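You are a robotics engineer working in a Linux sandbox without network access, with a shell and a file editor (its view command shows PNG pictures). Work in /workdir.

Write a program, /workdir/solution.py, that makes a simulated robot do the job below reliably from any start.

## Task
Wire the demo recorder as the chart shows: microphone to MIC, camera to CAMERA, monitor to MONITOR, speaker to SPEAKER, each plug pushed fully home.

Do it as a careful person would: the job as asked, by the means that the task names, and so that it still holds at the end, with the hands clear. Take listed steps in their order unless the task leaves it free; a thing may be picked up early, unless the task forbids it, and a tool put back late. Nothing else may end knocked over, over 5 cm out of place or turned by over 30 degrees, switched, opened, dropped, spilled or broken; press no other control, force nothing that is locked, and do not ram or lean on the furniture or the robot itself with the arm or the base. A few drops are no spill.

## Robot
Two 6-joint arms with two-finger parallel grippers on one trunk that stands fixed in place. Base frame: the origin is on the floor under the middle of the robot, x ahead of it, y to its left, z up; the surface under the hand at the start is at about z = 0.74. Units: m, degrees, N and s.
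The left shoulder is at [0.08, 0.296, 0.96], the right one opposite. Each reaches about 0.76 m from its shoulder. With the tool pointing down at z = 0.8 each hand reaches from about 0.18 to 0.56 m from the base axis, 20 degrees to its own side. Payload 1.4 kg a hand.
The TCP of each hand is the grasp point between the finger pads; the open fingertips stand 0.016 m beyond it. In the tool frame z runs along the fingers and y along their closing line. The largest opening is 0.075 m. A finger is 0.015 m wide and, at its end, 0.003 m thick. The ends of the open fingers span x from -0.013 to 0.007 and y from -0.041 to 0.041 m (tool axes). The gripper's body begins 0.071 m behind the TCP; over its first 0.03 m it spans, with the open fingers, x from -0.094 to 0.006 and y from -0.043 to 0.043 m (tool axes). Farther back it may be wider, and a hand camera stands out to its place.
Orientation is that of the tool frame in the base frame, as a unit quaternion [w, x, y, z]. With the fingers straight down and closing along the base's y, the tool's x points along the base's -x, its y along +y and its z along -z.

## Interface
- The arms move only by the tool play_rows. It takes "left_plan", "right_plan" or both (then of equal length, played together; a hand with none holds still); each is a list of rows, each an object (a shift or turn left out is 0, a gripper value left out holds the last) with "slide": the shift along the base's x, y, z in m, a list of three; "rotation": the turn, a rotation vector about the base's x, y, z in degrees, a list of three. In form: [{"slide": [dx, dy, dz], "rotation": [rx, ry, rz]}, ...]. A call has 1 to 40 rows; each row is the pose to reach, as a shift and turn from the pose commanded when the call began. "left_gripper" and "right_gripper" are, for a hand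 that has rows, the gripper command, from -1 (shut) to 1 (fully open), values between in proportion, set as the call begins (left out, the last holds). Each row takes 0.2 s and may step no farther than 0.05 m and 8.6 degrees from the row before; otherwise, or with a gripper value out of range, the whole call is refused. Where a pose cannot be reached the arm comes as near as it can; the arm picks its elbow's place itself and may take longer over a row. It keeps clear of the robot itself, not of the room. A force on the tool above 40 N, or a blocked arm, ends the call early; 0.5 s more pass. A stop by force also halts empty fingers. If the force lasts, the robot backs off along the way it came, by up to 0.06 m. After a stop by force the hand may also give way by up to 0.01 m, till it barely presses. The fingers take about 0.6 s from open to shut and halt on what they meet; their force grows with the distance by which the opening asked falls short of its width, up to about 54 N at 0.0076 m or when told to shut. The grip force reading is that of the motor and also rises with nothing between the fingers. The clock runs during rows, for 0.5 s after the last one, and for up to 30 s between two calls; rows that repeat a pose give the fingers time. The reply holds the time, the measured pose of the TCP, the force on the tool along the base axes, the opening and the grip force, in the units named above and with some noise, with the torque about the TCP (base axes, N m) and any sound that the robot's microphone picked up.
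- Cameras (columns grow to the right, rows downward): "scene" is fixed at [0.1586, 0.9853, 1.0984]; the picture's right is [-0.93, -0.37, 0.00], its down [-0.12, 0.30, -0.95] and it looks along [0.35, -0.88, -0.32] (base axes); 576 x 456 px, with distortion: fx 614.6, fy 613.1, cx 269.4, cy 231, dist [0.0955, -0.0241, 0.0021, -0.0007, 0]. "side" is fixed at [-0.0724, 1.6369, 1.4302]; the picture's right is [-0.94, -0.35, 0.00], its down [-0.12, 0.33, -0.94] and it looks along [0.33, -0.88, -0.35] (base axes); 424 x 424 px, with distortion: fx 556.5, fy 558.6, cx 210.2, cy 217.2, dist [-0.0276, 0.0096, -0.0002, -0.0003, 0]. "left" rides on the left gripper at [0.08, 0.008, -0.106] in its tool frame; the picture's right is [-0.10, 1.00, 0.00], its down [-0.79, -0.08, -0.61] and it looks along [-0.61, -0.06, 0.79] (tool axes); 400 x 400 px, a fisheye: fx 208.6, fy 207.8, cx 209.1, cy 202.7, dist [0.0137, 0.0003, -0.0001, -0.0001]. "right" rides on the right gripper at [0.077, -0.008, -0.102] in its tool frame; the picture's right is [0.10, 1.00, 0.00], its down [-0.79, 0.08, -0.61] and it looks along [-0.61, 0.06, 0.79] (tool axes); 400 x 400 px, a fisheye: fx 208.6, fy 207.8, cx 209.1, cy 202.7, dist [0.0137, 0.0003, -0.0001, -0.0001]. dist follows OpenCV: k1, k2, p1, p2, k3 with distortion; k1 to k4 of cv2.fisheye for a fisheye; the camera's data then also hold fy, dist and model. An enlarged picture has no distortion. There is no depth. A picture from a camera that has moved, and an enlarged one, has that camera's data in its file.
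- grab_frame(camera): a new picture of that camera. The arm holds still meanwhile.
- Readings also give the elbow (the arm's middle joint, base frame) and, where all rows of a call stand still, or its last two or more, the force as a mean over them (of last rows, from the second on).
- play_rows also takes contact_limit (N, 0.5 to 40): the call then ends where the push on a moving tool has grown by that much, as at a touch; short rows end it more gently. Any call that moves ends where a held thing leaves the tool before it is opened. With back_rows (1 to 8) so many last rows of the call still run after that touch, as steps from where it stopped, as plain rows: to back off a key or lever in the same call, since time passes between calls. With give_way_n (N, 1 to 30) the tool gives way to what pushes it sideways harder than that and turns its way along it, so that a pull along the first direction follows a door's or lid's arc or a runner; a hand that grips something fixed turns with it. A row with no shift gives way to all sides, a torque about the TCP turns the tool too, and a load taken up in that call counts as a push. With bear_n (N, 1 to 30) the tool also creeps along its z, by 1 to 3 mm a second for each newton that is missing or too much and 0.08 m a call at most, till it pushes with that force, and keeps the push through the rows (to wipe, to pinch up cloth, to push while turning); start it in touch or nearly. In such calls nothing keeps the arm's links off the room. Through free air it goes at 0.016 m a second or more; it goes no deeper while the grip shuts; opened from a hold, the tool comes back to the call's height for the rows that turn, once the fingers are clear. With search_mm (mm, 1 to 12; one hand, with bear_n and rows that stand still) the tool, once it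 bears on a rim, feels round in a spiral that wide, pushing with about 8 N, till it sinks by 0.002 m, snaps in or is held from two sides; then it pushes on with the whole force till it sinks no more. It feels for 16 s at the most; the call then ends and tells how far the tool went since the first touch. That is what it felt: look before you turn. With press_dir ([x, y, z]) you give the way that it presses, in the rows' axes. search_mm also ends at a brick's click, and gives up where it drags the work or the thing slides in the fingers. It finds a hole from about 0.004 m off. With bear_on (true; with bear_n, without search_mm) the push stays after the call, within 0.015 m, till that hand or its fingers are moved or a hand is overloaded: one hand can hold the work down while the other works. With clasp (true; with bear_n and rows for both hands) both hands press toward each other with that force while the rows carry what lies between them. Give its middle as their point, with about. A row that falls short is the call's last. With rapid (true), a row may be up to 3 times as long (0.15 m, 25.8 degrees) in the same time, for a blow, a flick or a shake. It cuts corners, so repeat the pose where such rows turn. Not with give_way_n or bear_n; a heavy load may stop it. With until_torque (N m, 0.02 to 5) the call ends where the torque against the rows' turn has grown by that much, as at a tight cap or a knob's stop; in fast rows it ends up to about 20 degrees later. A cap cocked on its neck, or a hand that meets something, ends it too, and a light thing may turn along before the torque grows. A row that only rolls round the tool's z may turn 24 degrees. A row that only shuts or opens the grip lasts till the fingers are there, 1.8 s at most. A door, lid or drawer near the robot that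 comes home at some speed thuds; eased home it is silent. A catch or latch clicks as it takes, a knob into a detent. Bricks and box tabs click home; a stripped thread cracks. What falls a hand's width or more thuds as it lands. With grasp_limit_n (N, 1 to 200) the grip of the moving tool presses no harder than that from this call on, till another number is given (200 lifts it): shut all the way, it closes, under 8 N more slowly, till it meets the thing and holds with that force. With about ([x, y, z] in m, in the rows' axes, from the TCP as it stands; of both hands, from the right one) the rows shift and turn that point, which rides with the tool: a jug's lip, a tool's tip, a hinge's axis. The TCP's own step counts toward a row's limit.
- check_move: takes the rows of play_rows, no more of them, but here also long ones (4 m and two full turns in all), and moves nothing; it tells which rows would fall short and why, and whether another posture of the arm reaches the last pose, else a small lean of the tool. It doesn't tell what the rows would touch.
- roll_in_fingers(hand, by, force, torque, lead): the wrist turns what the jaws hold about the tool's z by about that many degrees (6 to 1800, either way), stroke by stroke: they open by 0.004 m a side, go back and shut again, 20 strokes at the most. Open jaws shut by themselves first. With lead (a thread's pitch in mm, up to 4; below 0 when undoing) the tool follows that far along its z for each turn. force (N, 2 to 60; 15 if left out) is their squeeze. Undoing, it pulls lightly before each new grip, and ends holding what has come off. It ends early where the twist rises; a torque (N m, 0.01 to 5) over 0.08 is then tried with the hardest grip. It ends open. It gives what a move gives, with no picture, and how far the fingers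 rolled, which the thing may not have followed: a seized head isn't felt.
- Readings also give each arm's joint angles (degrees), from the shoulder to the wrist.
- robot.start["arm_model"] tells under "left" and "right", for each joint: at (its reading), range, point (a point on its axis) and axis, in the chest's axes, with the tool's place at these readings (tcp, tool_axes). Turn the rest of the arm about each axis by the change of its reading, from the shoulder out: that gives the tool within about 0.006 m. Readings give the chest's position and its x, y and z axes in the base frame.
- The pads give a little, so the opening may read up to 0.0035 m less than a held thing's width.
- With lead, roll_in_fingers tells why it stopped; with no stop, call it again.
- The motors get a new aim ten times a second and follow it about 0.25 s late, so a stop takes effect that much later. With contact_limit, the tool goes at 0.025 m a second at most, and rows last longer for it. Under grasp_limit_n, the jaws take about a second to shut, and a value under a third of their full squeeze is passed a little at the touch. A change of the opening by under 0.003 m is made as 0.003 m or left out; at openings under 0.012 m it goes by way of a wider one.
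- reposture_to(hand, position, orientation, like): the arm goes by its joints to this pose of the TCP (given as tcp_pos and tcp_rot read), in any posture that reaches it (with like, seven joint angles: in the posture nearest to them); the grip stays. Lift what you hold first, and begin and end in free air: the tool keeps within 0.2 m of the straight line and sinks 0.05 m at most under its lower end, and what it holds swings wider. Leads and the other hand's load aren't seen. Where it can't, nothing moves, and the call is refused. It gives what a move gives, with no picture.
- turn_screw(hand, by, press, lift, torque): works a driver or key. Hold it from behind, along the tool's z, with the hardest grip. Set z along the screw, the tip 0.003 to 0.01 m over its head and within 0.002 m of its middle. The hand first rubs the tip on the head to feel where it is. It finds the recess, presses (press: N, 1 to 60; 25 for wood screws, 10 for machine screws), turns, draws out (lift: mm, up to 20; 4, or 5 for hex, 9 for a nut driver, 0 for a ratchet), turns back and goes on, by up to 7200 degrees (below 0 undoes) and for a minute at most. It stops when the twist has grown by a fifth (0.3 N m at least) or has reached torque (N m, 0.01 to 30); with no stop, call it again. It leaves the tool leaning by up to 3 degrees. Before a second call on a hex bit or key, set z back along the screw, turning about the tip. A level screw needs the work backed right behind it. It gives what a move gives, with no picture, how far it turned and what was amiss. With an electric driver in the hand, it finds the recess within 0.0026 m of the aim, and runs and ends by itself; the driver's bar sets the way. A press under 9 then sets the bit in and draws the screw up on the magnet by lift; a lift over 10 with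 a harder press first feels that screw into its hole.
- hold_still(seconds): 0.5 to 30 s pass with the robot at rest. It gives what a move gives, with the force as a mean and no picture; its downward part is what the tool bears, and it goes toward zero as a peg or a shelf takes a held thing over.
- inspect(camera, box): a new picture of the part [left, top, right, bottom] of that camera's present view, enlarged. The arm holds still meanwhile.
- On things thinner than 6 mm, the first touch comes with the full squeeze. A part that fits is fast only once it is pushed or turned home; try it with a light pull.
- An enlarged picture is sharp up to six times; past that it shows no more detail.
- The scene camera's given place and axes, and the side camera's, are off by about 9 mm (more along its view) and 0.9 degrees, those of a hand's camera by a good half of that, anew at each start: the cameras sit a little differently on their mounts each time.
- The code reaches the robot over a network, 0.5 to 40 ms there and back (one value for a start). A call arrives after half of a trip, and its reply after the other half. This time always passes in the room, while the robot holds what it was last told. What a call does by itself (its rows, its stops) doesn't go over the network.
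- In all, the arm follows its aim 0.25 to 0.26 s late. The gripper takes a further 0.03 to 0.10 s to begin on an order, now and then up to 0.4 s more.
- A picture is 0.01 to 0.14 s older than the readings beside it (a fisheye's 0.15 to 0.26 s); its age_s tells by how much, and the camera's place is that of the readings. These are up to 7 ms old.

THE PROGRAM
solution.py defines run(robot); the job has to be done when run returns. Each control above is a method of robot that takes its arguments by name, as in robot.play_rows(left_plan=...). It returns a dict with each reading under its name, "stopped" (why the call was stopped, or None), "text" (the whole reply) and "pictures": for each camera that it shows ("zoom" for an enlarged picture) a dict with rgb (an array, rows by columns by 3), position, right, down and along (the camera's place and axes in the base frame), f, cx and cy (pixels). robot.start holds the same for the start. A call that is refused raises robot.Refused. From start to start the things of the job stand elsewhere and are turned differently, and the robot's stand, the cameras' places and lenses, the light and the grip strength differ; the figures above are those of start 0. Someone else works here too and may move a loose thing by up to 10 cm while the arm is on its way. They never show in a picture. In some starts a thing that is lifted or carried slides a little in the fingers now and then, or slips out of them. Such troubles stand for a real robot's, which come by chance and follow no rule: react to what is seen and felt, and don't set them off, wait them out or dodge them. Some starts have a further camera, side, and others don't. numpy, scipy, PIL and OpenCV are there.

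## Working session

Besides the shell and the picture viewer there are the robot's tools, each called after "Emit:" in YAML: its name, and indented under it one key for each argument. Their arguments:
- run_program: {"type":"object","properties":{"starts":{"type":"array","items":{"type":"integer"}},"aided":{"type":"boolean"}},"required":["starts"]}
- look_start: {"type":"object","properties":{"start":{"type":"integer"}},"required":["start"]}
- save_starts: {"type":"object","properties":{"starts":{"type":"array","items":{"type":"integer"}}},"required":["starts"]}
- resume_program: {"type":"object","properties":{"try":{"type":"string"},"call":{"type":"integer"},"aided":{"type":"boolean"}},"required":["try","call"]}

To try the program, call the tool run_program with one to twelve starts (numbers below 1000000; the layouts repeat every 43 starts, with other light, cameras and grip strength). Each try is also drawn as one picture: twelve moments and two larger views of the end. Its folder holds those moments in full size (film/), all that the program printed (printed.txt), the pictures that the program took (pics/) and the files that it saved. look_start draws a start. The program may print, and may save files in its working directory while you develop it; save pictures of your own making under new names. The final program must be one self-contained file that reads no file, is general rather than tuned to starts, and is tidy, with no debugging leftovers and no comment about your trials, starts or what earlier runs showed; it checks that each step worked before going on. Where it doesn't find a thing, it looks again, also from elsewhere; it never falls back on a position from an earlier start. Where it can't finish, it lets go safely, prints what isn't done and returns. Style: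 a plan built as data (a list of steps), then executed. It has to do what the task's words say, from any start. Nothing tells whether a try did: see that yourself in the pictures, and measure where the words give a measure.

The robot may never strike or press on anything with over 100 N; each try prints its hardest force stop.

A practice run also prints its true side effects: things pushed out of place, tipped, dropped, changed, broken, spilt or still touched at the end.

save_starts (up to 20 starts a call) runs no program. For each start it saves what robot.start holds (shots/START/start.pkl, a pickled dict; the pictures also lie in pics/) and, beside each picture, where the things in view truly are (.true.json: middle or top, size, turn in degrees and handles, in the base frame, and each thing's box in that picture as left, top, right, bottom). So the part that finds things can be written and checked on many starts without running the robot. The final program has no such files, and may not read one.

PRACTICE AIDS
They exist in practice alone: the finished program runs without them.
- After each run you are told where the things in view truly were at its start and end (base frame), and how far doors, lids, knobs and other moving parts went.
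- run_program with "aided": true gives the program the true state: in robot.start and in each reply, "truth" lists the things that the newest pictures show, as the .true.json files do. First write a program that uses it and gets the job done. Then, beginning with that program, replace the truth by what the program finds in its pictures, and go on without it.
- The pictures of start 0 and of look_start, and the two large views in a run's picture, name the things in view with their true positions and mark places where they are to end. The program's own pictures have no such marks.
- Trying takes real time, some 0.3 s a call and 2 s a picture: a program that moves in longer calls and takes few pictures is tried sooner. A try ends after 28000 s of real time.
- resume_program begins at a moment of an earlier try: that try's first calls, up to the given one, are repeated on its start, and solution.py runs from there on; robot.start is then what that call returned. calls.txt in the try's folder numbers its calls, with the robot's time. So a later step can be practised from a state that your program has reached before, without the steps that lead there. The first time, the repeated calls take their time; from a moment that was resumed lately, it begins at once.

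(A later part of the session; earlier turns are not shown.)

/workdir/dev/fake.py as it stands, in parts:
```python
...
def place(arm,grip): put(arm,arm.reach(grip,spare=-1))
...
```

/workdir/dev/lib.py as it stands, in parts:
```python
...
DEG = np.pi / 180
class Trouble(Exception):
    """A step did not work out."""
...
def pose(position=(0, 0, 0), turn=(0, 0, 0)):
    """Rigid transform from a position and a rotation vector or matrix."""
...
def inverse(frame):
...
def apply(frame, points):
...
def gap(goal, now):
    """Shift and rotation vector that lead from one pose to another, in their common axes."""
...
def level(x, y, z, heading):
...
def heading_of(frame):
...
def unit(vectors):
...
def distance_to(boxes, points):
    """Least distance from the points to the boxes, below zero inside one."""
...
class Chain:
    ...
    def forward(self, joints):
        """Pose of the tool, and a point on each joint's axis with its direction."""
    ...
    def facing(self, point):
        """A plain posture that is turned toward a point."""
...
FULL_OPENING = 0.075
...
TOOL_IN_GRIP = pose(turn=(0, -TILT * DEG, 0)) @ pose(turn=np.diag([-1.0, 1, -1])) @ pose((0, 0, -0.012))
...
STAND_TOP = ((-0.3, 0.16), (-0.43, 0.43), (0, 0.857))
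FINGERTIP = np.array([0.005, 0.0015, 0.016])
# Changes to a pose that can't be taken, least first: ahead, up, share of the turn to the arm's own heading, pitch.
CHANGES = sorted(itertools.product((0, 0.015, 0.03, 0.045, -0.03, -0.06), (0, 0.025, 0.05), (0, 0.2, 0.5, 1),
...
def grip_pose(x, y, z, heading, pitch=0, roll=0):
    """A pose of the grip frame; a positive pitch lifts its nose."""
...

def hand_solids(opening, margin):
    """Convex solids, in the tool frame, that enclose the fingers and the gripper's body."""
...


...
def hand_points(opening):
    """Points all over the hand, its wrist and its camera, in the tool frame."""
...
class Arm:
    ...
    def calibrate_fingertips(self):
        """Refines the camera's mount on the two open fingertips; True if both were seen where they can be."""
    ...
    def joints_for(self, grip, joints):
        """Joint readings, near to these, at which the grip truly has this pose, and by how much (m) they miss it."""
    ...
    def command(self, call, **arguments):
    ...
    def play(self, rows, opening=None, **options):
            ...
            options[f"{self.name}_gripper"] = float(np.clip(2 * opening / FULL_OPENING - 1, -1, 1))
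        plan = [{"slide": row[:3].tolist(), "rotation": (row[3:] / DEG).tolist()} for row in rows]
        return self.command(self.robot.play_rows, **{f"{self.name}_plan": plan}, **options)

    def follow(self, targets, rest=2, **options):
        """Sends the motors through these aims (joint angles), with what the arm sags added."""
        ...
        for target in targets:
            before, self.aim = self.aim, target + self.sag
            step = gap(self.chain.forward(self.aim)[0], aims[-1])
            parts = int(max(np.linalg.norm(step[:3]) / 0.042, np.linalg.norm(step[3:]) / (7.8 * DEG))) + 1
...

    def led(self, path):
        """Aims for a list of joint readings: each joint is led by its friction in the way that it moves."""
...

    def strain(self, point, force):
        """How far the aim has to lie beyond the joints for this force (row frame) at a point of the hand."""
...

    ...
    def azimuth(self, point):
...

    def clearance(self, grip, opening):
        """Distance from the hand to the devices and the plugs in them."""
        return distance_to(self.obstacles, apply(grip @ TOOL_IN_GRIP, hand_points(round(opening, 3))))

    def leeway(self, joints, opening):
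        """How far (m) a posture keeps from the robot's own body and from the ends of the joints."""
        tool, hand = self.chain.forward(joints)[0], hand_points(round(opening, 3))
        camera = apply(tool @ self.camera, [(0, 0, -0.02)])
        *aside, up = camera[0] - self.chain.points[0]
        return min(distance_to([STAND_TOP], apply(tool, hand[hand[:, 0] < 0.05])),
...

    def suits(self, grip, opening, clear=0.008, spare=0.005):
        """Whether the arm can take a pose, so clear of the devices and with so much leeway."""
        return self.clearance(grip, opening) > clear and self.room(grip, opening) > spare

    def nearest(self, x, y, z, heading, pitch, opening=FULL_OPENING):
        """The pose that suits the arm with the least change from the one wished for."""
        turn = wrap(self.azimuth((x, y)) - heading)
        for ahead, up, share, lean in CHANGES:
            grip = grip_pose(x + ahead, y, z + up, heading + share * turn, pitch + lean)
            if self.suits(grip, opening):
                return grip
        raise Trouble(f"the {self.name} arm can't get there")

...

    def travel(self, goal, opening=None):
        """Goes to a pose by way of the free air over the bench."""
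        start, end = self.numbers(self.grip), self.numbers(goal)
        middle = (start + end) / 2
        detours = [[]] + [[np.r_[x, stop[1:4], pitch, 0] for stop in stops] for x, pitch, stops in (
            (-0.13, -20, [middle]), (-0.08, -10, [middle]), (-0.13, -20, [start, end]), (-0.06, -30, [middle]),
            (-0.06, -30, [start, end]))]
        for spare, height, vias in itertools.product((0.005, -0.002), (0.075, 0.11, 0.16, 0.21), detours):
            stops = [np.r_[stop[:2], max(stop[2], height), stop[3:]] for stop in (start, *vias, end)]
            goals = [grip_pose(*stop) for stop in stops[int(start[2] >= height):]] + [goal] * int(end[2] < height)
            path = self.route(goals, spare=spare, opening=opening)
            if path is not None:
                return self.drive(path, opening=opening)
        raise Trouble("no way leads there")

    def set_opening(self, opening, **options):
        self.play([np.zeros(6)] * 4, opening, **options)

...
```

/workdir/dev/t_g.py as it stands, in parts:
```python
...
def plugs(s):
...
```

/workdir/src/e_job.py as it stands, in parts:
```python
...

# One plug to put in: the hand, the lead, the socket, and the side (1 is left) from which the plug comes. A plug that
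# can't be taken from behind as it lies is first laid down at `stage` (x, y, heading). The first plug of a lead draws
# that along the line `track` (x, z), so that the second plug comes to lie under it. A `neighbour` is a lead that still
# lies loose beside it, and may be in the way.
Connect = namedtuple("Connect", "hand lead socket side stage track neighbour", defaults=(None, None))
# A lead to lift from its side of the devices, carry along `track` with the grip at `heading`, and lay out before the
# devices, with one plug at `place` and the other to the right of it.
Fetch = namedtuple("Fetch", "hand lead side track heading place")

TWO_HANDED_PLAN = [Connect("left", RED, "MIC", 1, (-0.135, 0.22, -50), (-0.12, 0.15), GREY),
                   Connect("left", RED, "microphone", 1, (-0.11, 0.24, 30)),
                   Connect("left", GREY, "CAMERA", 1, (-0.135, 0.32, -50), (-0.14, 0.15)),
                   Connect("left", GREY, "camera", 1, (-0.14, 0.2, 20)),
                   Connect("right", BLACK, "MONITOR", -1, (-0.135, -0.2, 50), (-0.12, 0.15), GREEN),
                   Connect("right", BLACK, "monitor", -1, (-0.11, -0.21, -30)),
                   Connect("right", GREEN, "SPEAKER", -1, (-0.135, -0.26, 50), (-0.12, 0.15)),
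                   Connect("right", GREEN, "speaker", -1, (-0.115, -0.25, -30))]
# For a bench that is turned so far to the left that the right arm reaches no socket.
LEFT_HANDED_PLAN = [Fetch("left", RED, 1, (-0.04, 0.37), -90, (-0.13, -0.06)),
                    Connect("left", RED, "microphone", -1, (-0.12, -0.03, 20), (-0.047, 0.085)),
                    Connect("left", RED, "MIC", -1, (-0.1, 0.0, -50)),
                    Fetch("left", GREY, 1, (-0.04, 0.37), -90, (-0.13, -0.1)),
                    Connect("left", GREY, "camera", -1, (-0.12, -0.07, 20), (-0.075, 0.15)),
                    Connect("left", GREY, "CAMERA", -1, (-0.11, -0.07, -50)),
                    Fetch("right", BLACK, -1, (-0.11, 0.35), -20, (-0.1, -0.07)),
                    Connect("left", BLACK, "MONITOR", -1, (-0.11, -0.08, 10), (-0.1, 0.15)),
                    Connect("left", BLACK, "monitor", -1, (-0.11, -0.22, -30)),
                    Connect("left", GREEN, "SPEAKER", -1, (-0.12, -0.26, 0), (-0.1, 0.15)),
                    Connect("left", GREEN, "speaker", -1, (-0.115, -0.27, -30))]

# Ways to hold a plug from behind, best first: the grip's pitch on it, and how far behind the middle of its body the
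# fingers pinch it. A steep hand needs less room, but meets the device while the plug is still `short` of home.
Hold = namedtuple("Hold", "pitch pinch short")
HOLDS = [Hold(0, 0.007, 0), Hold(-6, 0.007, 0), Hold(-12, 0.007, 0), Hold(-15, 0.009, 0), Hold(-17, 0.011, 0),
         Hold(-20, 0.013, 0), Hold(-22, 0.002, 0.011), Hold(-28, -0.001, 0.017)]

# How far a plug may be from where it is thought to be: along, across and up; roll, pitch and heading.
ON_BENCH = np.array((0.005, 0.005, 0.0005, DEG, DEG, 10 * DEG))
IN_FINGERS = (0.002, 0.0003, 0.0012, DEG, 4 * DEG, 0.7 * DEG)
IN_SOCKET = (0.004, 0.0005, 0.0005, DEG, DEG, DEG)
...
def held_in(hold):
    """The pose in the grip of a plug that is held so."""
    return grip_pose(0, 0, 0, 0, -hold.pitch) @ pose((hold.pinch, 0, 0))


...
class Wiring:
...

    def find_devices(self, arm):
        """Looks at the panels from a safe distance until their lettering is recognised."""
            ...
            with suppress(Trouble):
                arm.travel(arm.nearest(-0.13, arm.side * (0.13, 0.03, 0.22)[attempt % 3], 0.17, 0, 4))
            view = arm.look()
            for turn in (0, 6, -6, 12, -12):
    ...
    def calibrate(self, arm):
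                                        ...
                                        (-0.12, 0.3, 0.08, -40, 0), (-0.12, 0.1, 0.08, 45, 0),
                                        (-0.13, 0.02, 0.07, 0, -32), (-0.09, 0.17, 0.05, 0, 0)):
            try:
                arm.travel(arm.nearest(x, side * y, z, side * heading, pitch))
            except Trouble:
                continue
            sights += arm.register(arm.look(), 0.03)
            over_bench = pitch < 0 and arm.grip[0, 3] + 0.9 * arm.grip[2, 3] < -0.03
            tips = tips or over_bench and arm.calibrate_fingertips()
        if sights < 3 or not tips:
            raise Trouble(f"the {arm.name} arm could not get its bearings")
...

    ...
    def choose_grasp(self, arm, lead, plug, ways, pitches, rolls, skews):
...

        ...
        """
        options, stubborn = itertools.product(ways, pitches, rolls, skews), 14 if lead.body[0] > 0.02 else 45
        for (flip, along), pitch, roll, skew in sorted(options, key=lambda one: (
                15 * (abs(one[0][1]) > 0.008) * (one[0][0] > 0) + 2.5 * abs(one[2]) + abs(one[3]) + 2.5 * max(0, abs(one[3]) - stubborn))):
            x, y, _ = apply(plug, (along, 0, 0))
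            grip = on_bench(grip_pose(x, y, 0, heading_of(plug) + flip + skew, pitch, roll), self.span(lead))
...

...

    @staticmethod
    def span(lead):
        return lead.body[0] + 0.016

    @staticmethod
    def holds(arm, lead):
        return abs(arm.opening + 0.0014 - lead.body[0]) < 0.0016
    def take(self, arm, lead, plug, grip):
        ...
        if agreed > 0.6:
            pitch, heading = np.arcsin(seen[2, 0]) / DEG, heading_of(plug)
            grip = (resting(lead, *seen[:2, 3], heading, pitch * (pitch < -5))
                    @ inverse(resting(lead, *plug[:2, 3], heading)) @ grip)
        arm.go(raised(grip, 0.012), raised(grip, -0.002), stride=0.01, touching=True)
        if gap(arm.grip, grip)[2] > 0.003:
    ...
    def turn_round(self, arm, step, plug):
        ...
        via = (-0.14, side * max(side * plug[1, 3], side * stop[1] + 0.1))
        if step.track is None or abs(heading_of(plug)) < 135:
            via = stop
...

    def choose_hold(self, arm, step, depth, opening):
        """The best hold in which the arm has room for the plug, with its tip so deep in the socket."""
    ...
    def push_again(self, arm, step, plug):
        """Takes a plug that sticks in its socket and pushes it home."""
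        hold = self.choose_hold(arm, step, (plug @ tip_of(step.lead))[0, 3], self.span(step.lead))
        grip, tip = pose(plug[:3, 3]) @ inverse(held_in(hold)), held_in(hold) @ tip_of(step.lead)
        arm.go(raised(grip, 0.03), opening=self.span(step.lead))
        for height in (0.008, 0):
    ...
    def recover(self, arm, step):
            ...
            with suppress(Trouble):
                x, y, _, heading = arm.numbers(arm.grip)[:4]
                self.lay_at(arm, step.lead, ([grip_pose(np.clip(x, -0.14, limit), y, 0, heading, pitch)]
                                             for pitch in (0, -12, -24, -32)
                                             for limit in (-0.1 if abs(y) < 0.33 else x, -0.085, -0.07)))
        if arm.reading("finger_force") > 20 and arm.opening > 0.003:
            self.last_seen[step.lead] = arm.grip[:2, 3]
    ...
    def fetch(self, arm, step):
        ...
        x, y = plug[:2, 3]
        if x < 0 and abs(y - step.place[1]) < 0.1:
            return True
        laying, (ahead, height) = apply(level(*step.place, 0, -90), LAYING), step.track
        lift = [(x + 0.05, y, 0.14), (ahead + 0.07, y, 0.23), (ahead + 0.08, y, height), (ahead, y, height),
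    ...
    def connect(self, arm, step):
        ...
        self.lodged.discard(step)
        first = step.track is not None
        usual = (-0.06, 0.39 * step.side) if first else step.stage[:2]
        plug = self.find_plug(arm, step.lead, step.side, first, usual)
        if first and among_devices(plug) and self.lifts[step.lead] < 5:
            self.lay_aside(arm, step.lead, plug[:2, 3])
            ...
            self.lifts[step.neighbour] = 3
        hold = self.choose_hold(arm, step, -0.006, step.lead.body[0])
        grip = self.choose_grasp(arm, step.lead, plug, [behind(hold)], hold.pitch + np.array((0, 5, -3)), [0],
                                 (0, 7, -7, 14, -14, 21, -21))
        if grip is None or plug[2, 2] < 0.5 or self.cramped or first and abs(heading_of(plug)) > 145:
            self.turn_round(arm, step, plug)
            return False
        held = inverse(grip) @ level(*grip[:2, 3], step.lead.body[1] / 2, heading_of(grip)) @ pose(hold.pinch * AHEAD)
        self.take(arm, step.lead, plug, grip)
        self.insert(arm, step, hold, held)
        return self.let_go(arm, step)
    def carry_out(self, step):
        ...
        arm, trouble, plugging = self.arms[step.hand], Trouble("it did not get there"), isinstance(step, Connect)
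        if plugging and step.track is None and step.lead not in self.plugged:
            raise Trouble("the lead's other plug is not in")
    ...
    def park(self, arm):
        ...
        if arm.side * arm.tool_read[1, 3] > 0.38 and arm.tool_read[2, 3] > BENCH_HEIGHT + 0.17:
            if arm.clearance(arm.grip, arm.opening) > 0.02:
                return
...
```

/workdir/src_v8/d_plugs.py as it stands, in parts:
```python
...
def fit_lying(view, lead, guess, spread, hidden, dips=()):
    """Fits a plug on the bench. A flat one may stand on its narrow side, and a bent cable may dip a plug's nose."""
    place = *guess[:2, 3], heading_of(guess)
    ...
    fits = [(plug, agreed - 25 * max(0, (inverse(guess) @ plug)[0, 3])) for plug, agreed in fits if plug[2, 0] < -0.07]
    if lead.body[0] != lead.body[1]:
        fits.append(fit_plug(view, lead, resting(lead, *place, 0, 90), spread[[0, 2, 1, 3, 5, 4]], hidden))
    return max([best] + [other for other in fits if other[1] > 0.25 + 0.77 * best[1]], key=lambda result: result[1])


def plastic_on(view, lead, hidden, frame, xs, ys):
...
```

```bash
cd /workdir; cp -r src src_v9; python3 - <<'E'
import sys; sys.path.insert(0,'tools')
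from ed import *
sub(C,"FINGERTIP = np.array([0.005, 0.0015, 0.016])\n","FINGERTIP, WRIST = np.array([0.005, 0.0015, 0.016]), np.array([-0.044, 0, -0.17])\n# With less leeway than this the robot is asked whether it can take a posture.\nSAFE_LEEWAY = 0.03\n")
sub(C,'''def hand_solids(''','''def as_plan(rows):
    return [{"slide": row[:3].tolist(), "rotation": (row[3:] / DEG).tolist()} for row in rows]


def hand_solids(''')
sub(C,'''        plan = [{"slide": row[:3].tolist(), "rotation": (row[3:] / DEG).tolist()} for row in rows]
        return self.command(self.robot.play_rows, **{f"{self.name}_plan": plan}, **options)''','''        return self.command(self.robot.play_rows, **{f"{self.name}_plan": as_plan(rows)}, **options)''')
sub(C,'''            before, self.aim = self.aim, target + self.sag
''','''            before, self.aim = self.aim, self.sagged(target)
''')
sub(C,'''    def follow(self, targets''','''    def sagged(self, joints):
        return np.clip(joints + self.sag, *(self.chain.limits + (1.2 * DEG, -1.2 * DEG)).T)

    def follow(self, targets''')
sub(C,'''    def strain(self''','''    def confirms(self, path):
        """Whether the robot, asked without moving, would get through this list of joint readings."""
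        now, (aims, self.lead) = self.chain.forward(self.aim)[0], (self.led(path), self.lead)
        rows = [gap(self.chain.forward(self.sagged(aim))[0], now) for aim in aims[::-1 - len(aims) // 40][::-1]]
        for before, row in zip(rows, rows[1:]):
            if row[3:] @ before[3:] < -4:
                row[3:] -= 360 * DEG * unit(row[3:])
        try:
            return "short" not in self.robot.check_move(**{f"{self.name}_plan": as_plan(rows)})["text"]
        except self.robot.Refused:
            return False

    def strain(self''')
method(C,'clearance','''
    def clearance(self, grip, opening):
        """Distance from the hand, and from the motor that stands out of the wrist, to the devices and their plugs."""
        tool = grip @ TOOL_IN_GRIP
        wrist = apply(tool, WRIST)
        motor = wrist + 0.065 * unit(np.cross(tool[:3, 2], level(0, 0, 0, self.azimuth(wrist))[:3, 1]))
        return min(distance_to(self.obstacles, apply(tool, hand_points(round(opening, 3)))),
                   distance_to(self.obstacles, motor[None]) - 0.034)
''')
method(C,'room','''
    def posture(self, grip):
        """Joint readings for a pose, or None."""
        joints, miss = self.joints_for(grip, self.chain.facing(apply(self.row, grip[:3, 3])))
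        return joints if miss < 0.0005 else None

    def room(self, grip, opening):
        """The leeway of the posture for a pose; far below zero if there is none."""
        joints = self.posture(grip)
        return -1 if joints is None else self.leeway(joints, opening)
''')
method(C,'suits','''
    def suits(self, grip, opening, clear=0.008, spare=0.005):
        """Whether the arm can take a pose, so clear of the devices and with so much leeway."""
        room = self.room(grip, opening) if self.clearance(grip, opening) > clear else -1
        if not spare < room < SAFE_LEEWAY:
            return room > spare
        joints, inward = self.posture(grip), -level(0, 0, 0, self.azimuth(grip[:3, 3]))[:3, 0]
        closer = self.joints_for(pose(spare * (inward - (0, 0, 1))) @ grip, joints)[0]
        unfolded = [np.r_[each[0], 10 * DEG, 90 * DEG, each[3:]] for each in (self.joints, joints)]
        return self.confirms([*np.linspace(*unfolded, 6), (unfolded[1] + joints) / 2, joints, closer])
''')
method(C,'route','''
    def route(self, goals, stride=0.024, margin=0.012, spare=-0.004):
        """Joint readings along straight lines through these poses, eased at the end; None if the way is not free."""
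        stops, path, opening, leeways = [self.numbers(self.grip)], [self.joints], self.opening, []
        margin = min(margin, *(self.clearance(grip, opening) - 0.002 for grip in (self.grip, goals[-1])))
        spare = min(spare, self.leeway(path[0], opening) - 0.002, max(self.room(goals[-1], opening) - 0.002, -0.004))
        for goal in map(self.numbers, goals):
            length = max(np.linalg.norm((goal - stops[-1])[:3]), 0.27 * DEG * np.linalg.norm((goal - stops[-1])[3:]))
            stops += list(np.linspace(stops[-1], goal, int(length / stride) + 2)[1:])
        if length > 0.008:
            stops[-1:] = [stops[-2] + share * (stops[-1] - stops[-2]) for share in (0.6, 0.9, 1)]
        for grip in (grip_pose(*stop) for stop in stops[1:]):
            joints, miss = self.joints_for(grip, path[-1])
            leeways.append(self.leeway(joints, opening))
            if miss > 0.0005 or self.clearance(grip, opening) < margin or leeways[-1] < spare:
                return None
            path.append(joints)
        return path[1:] if min(leeways) > SAFE_LEEWAY or self.confirms(path[1:]) else None
''')
method(C,'go','''
    def go(self, *goals, stride=0.024, touching=False):
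        path = self.route(goals, stride)
        if path is None:
            raise Trouble("the way is not free")
        self.drive(path, touching)

    def ways(self, goal):
        """Lists of poses that lead to a pose by way of the free air over the bench, the plainest first."""
        start, end = self.numbers(self.grip), self.numbers(goal)
        middle, heights = (start + end) / 2, (0.075, 0.11, 0.16, 0.21)
        detours = [[]] + [[np.r_[x, stop[1:4], pitch, 0] for stop in stops] for x, pitch, stops in (
            (-0.13, -20, [middle]), (-0.08, -10, [middle]), (-0.13, -20, [start, end]), (-0.06, -30, [middle]))]
        for height, vias in itertools.product(heights, detours):
            stops = [np.r_[stop[:2], max(stop[2], height), stop[3:]] for stop in (start, *vias, end)]
            yield [grip_pose(*stop) for stop in stops[int(start[2] >= height):]] + [goal] * int(end[2] < height)
        count = 3 + int(np.linalg.norm((end - start)[:3]) / 0.04 + abs(end - start)[3] / 40)
        for height in heights:
            with suppress(Trouble):
                yield [self.nearest(x, y, max(z, height), heading, pitch, self.opening, 0.014)
                       for x, y, z, heading, pitch, _ in np.linspace(start, end, count)] + [goal]
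''')
method(C,'travel','''
    def travel(self, goal, opening=None):
        """Goes to a pose by a free way, with the fingers no wider apart than they are to be there."""
        self.narrow(opening or FULL_OPENING)
        ways = itertools.tee(self.ways(goal))
        paths = (self.route(goals, spare=spare) for spare, each in zip((0.005, -0.003), ways) for goals in each)
        path = next(filter(None, paths), None)
        if path is None:
            raise Trouble("no way leads there")
        self.drive(path)
        if opening and opening > self.opening + 0.003:
            self.set_opening(opening)

    def narrow(self, opening):
        if self.opening > opening + 0.003:
            self.set_opening(opening)
''')
sub(C,"pitch, opening=FULL_OPENING):\n        \"\"\"The pose that suits","pitch, opening=FULL_OPENING, clear=0.008):\n        \"\"\"The pose that suits")
sub(C,"            if self.suits(grip, opening):\n","            if self.suits(grip, opening, clear):\n")

# ---- plugs
sub(D,'''    if lead.body[0] != lead.body[1]:
        fits.append(fit_plug(view, lead, resting(lead, *place, 0, 90), spread[[0, 2, 1, 3, 5, 4]], hidden))
''','''    if lead.body[0] != lead.body[1]:
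        fits.append(fit_plug(view, lead, resting(lead, *place, 0, 90), spread[[0, 2, 1, 3, 5, 4]], hidden))
        loose = np.maximum(spread, (0, 0, 0.001, 8 * DEG, 0, 0))
        fits += [fit_plug(view, lead, resting(lead, *place, 0, roll), loose, hidden) for roll in (20, -20) if dips]
''')
sub(D,'''"""Fits a plug on the bench. A flat one may stand on its narrow side, and a bent cable may dip a plug's nose."""''','''"""Fits a plug on the bench. Its cable may dip its nose, and roll a flat one part way or onto its narrow side."""''')

# ---- job
s=open(J).read(); a=s.index('# One plug to put in'); b=s.index('# How far a plug may be')
s=s[:a]+'''# One plug to put in: the hand, the lead, the socket, and the side (1 is left) from which the plug comes. A plug that
# can't be taken from behind as it lies is first laid down at `stage` (x, y, heading). The `first` plug of a lead may
# draw that along a `track` (x, z), so that the second plug comes to lie under it. A `neighbour` is a lead that still
# lies loose beside it, and may be in the way.
Connect = namedtuple("Connect", "hand lead socket side stage first track neighbour", defaults=(False, None, None))
# A lead to lift from its side of the devices, carry along `track` with the grip at `heading`, and lay out before the
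# devices, with one plug at `stage` and the other to the right of it.
Fetch = namedtuple("Fetch", "hand lead side stage track heading")

TWO_HANDED_PLAN = [Connect("left", RED, "MIC", 1, (-0.135, 0.22, -50), True, (-0.12, 0.15), GREY),
                   Connect("left", RED, "microphone", 1, (-0.11, 0.24, 30)),
                   Connect("left", GREY, "CAMERA", 1, (-0.135, 0.32, -50), True, (-0.14, 0.15)),
                   Connect("left", GREY, "camera", 1, (-0.14, 0.2, 20)),
                   Connect("right", BLACK, "MONITOR", -1, (-0.135, -0.2, 50), True, (-0.12, 0.15), GREEN),
                   Connect("right", BLACK, "monitor", -1, (-0.11, -0.21, -30)),
                   Connect("right", GREEN, "SPEAKER", -1, (-0.135, -0.26, 50), True, (-0.12, 0.15)),
                   Connect("right", GREEN, "speaker", -1, (-0.115, -0.25, -30))]
# For a bench that is turned so far to the left that the right arm reaches no socket.
LEFT_HANDED_PLAN = [Fetch("left", RED, 1, (-0.13, -0.06), (-0.04, 0.37), -90),
                    Connect("left", RED, "microphone", -1, (-0.12, -0.03, 20), True),
                    Connect("left", RED, "MIC", -1, (-0.1, 0.0, -50)),
                    Fetch("left", GREY, 1, (-0.13, -0.1), (-0.04, 0.37), -90),
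                    Connect("left", GREY, "camera", -1, (-0.12, -0.07, 20), True),
                    Connect("left", GREY, "CAMERA", -1, (-0.11, -0.07, -50)),
                    Fetch("right", BLACK, -1, (-0.1, -0.07), (-0.11, 0.35), -20),
                    Connect("left", BLACK, "MONITOR", -1, (-0.11, -0.08, 10), True, (-0.1, 0.15)),
                    Connect("left", BLACK, "monitor", -1, (-0.11, -0.22, -30)),
                    Connect("left", GREEN, "SPEAKER", -1, (-0.12, -0.26, 0), True, (-0.1, 0.15)),
                    Connect("left", GREEN, "speaker", -1, (-0.115, -0.27, -30))]

# Ways to hold a plug from behind, best first: the grip's pitch on it, and how far behind the middle of its body the
# fingers pinch it. A steep hand needs less room, but meets the device while the plug is still `short` of home. A round
# plug also goes in with the hand rolled to one side.
Hold = namedtuple("Hold", "pitch pinch short roll", defaults=(0, 0))
HOLDS = [Hold(0, 0.007), Hold(-6, 0.007), Hold(-12, 0.007), Hold(-15, 0.009), Hold(-17, 0.011), Hold(-20, 0.013),
         Hold(-23, 0.003, 0.01), Hold(-28, -0.001, 0.017)]
ROLLS = (0, -18, 18)

'''+s[b:]
open(J,'w').write(s)
sub(J,"-hold.pitch) @ pose((hold.pinch, 0, 0))","-hold.pitch) @ pose(hold.pinch * AHEAD, -hold.roll * DEG * AHEAD)")
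sub(J,'''                arm.travel(arm.nearest(-0.13, arm.side * (0.13, 0.03, 0.22)[attempt % 3], 0.17, 0, 4))
''','''                y = self.home_ground(arm) + arm.side * (0.13, 0.03, 0.22)[attempt % 3]
                arm.travel(arm.nearest(-0.13, y, 0.17, 0, 4))
''')
sub(J,'''    def find_devices(self, arm):''','''    @staticmethod
    def home_ground(arm):
        """The y from which an arm looks about: beyond the middle of the row, if that passes close by its shoulder."""
        return -0.28 * arm.side * (apply(inverse(arm.row), arm.chain.points[0])[0] > -0.31)

    def find_devices(self, arm):''')
sub(J,'''(-0.13, 0.02, 0.07, 0, -32), (-0.09, 0.17, 0.05, 0, 0)):
            try:
                arm.travel(arm.nearest(x, side * y, z, side * heading, pitch))
''','''(-0.14, 0.22, 0.045, 0, -24), (-0.09, 0.17, 0.05, 0, 0)):
            try:
                arm.travel(arm.nearest(x, self.home_ground(arm) + side * y, z, side * heading, pitch))
''')
sub(J,'''            over_bench = pitch < 0 and arm.grip[0, 3] + 0.9 * arm.grip[2, 3] < -0.03
            tips = tips or over_bench and arm.calibrate_fingertips()
''','''            lens, fingers = (arm.grip @ TOOL_IN_GRIP @ arm.camera)[:3, 3], arm.grip[:3, 3]
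            beyond = fingers + (fingers - lens) * fingers[2] / (lens[2] - fingers[2])
            tips = tips or pitch < 0 and beyond[0] < -0.025 and arm.calibrate_fingertips()
''')
sub(J,'''        options, stubborn = itertools''','''        arm.narrow(self.span(lead))
        options, stubborn = itertools''')
sub(J,'''        for (flip, along), pitch, roll, skew in sorted(options, key=lambda one: (
                15 * (abs(one[0][1]) > 0.008) * (one[0][0] > 0) + 2.5 * abs(one[2]) + abs(one[3]) + 2.5 * max(0, abs(one[3]) - stubborn))):
''','''
        def awkwardness(option):
            (flip, along), _, roll, skew = option
            return 15 * (flip and abs(along) > 0.008) + 2.5 * abs(roll) + abs(skew) + 2.5 * max(0, abs(skew) - stubborn)

        for (flip, along), pitch, roll, skew in sorted(options, key=awkwardness):
''')
sub(J,'''            pitch, heading = np.arcsin(seen[2, 0]) / DEG, heading_of(plug)
            grip = (resting(lead, *seen[:2, 3], heading, pitch * (pitch < -5))
                    @ inverse(resting(lead, *plug[:2, 3], heading)) @ grip)
''','''            (pitch, roll), heading = np.arcsin(seen[2, :2]) / DEG, heading_of(plug)
            roll *= 0.65 * (lead.body[0] != lead.body[1] and 12 < abs(roll) < 50)
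            grip = (resting(lead, *seen[:2, 3], heading, pitch * (pitch < -5), roll)
                    @ inverse(resting(lead, *plug[:2, 3], heading)) @ grip)
            if roll:
                grip = max(grip, on_bench(grip, arm.opening), key=lambda one: one[2, 3])
''')
sub(J,"if step.track is None or abs(heading_of(plug)) < 135:","if not step.first or abs(heading_of(plug)) < 135:")
method(J,'choose_hold','''
    def choose_hold(self, arm, step, depth):
        """The best hold in which the arm has room to push the plug on from where its tip is so deep in the socket."""
        lead, socket = step.lead, socket_pose(step.socket)
        arm.narrow(self.span(lead))
        rolls = ROLLS if lead.body[0] == lead.body[1] else ROLLS[:1]
        holds = [hold._replace(roll=roll) for hold in HOLDS for roll in rolls
                 if hold.short <= 0.6 * max(0, lead.pin_length - max(depth, 0))]
        for spare, hold in itertools.product((0.013, 0.008, 0.004, 0, -0.004), holds):
            grips = (socket @ pose(end * AHEAD) @ inverse(held_in(hold) @ tip_of(lead))
                     for end in (depth, lead.pin_length - hold.short))
            if all(arm.suits(grip, self.span(lead), -0.004, spare) for grip in grips):
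                return hold
        raise Trouble("the arm has no room before the socket")
''')
sub(J,"hold = self.choose_hold(arm, step, (plug @ tip_of(step.lead))[0, 3], self.span(step.lead))","hold = self.choose_hold(arm, step, (plug @ tip_of(step.lead))[0, 3])")
sub(J,"arm.go(raised(grip, 0.03), opening=self.span(step.lead))","arm.travel(raised(grip, 0.03), self.span(step.lead))")
sub(J,"hold = self.choose_hold(arm, step, -0.006, step.lead.body[0])","hold = self.choose_hold(arm, step, -0.006)")
sub(J,'''        first = step.track is not None
        usual = (-0.06, 0.39 * step.side) if first else step.stage[:2]
        plug = self.find_plug(arm, step.lead, step.side, first, usual)
        if first and among''','''        usual = (-0.06, 0.39 * step.side) if step.first else step.stage[:2]
        plug = self.find_plug(arm, step.lead, step.side, step.first, usual)
        if step.first and among''')
sub(J,"or self.cramped or first and abs","or self.cramped or step.first and abs")
sub(J,'''        held = inverse(grip) @ level(*grip[:2, 3], step.lead.body[1] / 2, heading_of(grip)) @ pose(hold.pinch * AHEAD)
        self.take(arm, step.lead, plug, grip)
''','''        pinched = inverse(grip) @ level(*grip[:2, 3], step.lead.body[1] / 2, heading_of(grip))
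        held = pinched @ held_in(hold._replace(pitch=0))
        self.take(arm, step.lead, plug, grip)
        if not self.holds(arm, step.lead):
            raise Trouble("the plug has turned in the fingers")
''')
sub(J,"if plugging and step.track is None and step.lead","if plugging and not step.first and step.lead")
sub(J,"abs(y - step.place[1])","abs(y - step.stage[1])"); sub(J,"level(*step.place, 0, -90)","level(*step.stage, 0, -90)")
sub(J,'''                x, y, _, heading = arm.numbers(arm.grip)[:4]
''','''                x, y, _, heading = arm.numbers(arm.grip)[:4]
                if arm.room(grip_pose(-0.11, y, 0.01, 0, -20), FULL_OPENING) < 0 and arm.azimuth((x, y)) < 45:
                    x, y, heading = step.stage[0], step.stage[1] - 0.08, 0
                    arm.travel(arm.nearest(x, y, 0.06, heading, -20, arm.opening))
''')
E
grep -n "opening=" src/e_job.py; sed -n '/^def fit_plug/,/^def resting/p' src/d_plugs.py; sed -n '1,/^def fit_plug/p' src/d_plugs.py | sed -n '/^def plug_solids/,$p'
```

```text
300:        arm.travel(raised(grip, 0.03), opening=self.span(lead) + 0.03 * max(0, skew - 0.36))
def fit_plug(view, lead, guess, spread, hidden, reaches=(0.005, 0.003, 0.0015, 0.001)):
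    """Fits a plug's silhouette to a picture: its pose, and the share of the silhouette that was found there."""
    images, solids = (*likeness(view, lead, hidden), tones_of(view)), plug_solids(lead)
    step = 0.0002 * view.focal[0] / np.linalg.norm(view.local(guess[:3, 3]))
    state, agreed, prior = np.zeros(7), 0, np.diag(np.r_[spread, step] ** 2)
    for reach in reaches:
        edge = outline(view, solids, guess @ pose(state[:3], state[3:6]), hidden)
        if edge is None:
            return guess, 0
        points, normals, parts = edge

        def pixels(trial):
            return view.project(apply(guess @ pose(trial[:3], trial[3:6]), points)) + trial[6] * normals

        offsets = np.arange(-int(reach / 0.0002) - 5, int(reach / 0.0002) + 6) * step
        lines = np.float32(pixels(state)[:, None] + offsets[:, None] * normals[:, None])
        profiles = [cv2.remap(image, lines[..., 0], lines[..., 1], cv2.INTER_LINEAR, borderMode=cv2.BORDER_REPLICATE)
                    for image in images]
        plastic, foreign, tones = (cv2.filter2D(profile, -1, EDGE_KERNEL)[:, 5:-5] for profile in profiles)
        contrast = np.abs(tones).max(2)
        drops = 0.65 * np.where(parts[:, None] == 2, foreign, plastic) + 0.55 * contrast / (contrast + 0.15)
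        if lead in (RED, GREEN):
            # An edge with the same vivid colour beyond it is only that of a shadow.
            drops *= 1 - 0.9 * profiles[0][:, 10:]
        offsets = offsets[5:-5]
        best = (drops * (1 - 0.3 * (offsets / offsets[-1]) ** 2)).argmax(1)
        near = np.maximum(drops, 0) ** 2 * (abs(offsets - offsets[best][:, None]) < 2.5 * step) + 1e-9
        seen = pixels(state) + (near @ offsets / near.sum(1))[:, None] * normals
        weight = ramp(drops.max(1), 0.12, 0.5) * np.where(parts == 2, 0.6, 1)

        def errors(trial):
            return ((pixels(trial) - seen) * normals).sum(1) / (1.5 * step)

        state = fit(lambda trial: errors(trial) * weight, np.zeros(7), prior, state, 2.0, 4)[0]
        agreed = np.mean(((abs(errors(state)) < 2.2) * (weight > 0.25))[parts < 2]) if (parts < 2).any() else 0
    return guess @ pose(state[:3], state[3:6]), agreed


def resting(lead, x, y, heading, pitch=0, roll=0):
def plug_solids(lead):
    """Body, strain relief and pin, as convex solids."""
    tip, blunt = BODY_END + lead.pin_length, np.array(lead.pin) - 0.4 * lead.pin[1]
    edge = 0.0003 if lead.body[0] == lead.body[1] else 0.0011
    return (np.vstack([ring(end * (BODY_END - inset), *(np.array(lead.body) - 2 * (edge - inset)))
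                       for end in (1, -1) for inset in (0, edge)]),
            np.vstack([ring(RELIEF_END, 0.0055, 0.0055), ring(-BODY_END, 0.008, 0.008)]),
            np.vstack([ring(BODY_END, *lead.pin), ring(tip - 0.3 * lead.pin[1], *lead.pin), ring(tip, *blunt)]))


def ramp(values, low, high):
    return np.float32(np.clip((values - low) / (high - low), 0, 1))


def tones_of(view):
    return np.log(cv2.GaussianBlur(view.rgb, (0, 0), 1.0 if view.model is None else 0.5) + 10)


def likeness(view, lead, hidden):
    """Per pixel, from 0 to 1: how much it looks like this lead's plastic, and how little like the bench."""
    tones = tones_of(view)
    free = tones[~hidden & (view.rgb.sum(2) > 150)][::7]
    warmth = np.where(abs(free[:, 0] - free[:, 1] - 0.12) < 0.22, free[:, 0] - free[:, 2], -1)
    wood = np.median(free[warmth >= np.percentile(warmth, 75) - 0.08], axis=0)
    red, green, blue = (tones - wood).transpose(2, 0, 1)
    neutral = ramp(blue - red, 0.06, 0.26)
    plain = ramp(abs(red - green), 0.5, 0.3)
    plastic = {"red": ramp(red - green + 0.7 * np.maximum(blue - green, 0), 0.12, 0.42),
               "green": ramp(green - red, 0.15, 0.45),
               "grey": neutral * plain * ramp(green, -0.95, -0.7),
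               "black": ramp(red, -0.55, -1.0) * plain}[lead.colour]
    return plastic, np.max([plastic, neutral, ramp(red, -0.55, -0.9)], axis=0)


def outline(view, solids, plug, hidden):
    """Points of the plug (in its frame) on its silhouette, their outward normals in the picture, and their solids."""
    shapes = [np.float32(view.project(apply(plug, solid))) for solid in solids]
    hulls = [cv2.convexHull(shape, returnPoints=False)[:, 0] for shape in shapes]
    spacing = 0.0012 * view.focal[0] / np.linalg.norm(view.local(plug[:3, 3]))
    found = []
    for part, (solid, shape, hull) in enumerate(zip(solids, shapes, hulls)):
        closed = np.r_[hull, hull[0]]
        run = np.r_[0, np.cumsum(np.linalg.norm(np.diff(shape[closed], axis=0), axis=1))]
        for place in np.arange(spacing / 2, run[-1], spacing):
            edge = np.searchsorted(run, place) - 1
            share = (place - run[edge]) / (run[edge + 1] - run[edge])
            first, second = closed[edge:edge + 2]
            pixel = shape[first] + share * (shape[second] - shape[first])
            normal = unit((shape[second] - shape[first])[::-1] * (1, -1))
            normal *= np.sign(normal @ (pixel - shape.mean(0)))
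            beyond = pixel + 0.7 * spacing * normal
            if not (0 <= beyond.min() and (beyond < view.size - 1).all()) or hidden[int(beyond[1]), int(beyond[0])]:
                continue
            if all(cv2.pointPolygonTest(shapes[other][hulls[other]], beyond.tolist(), False) < 0
                   for other in range(len(solids)) if other != part):
                found.append((solid[first] + share * (solid[second] - solid[first]), normal, part))
    return [np.array(column) for column in zip(*found)] if len(found) > 8 else None


def fit_plug(view, lead, guess, spread, hidden, reaches=(0.005, 0.003, 0.0015, 0.001)):
```

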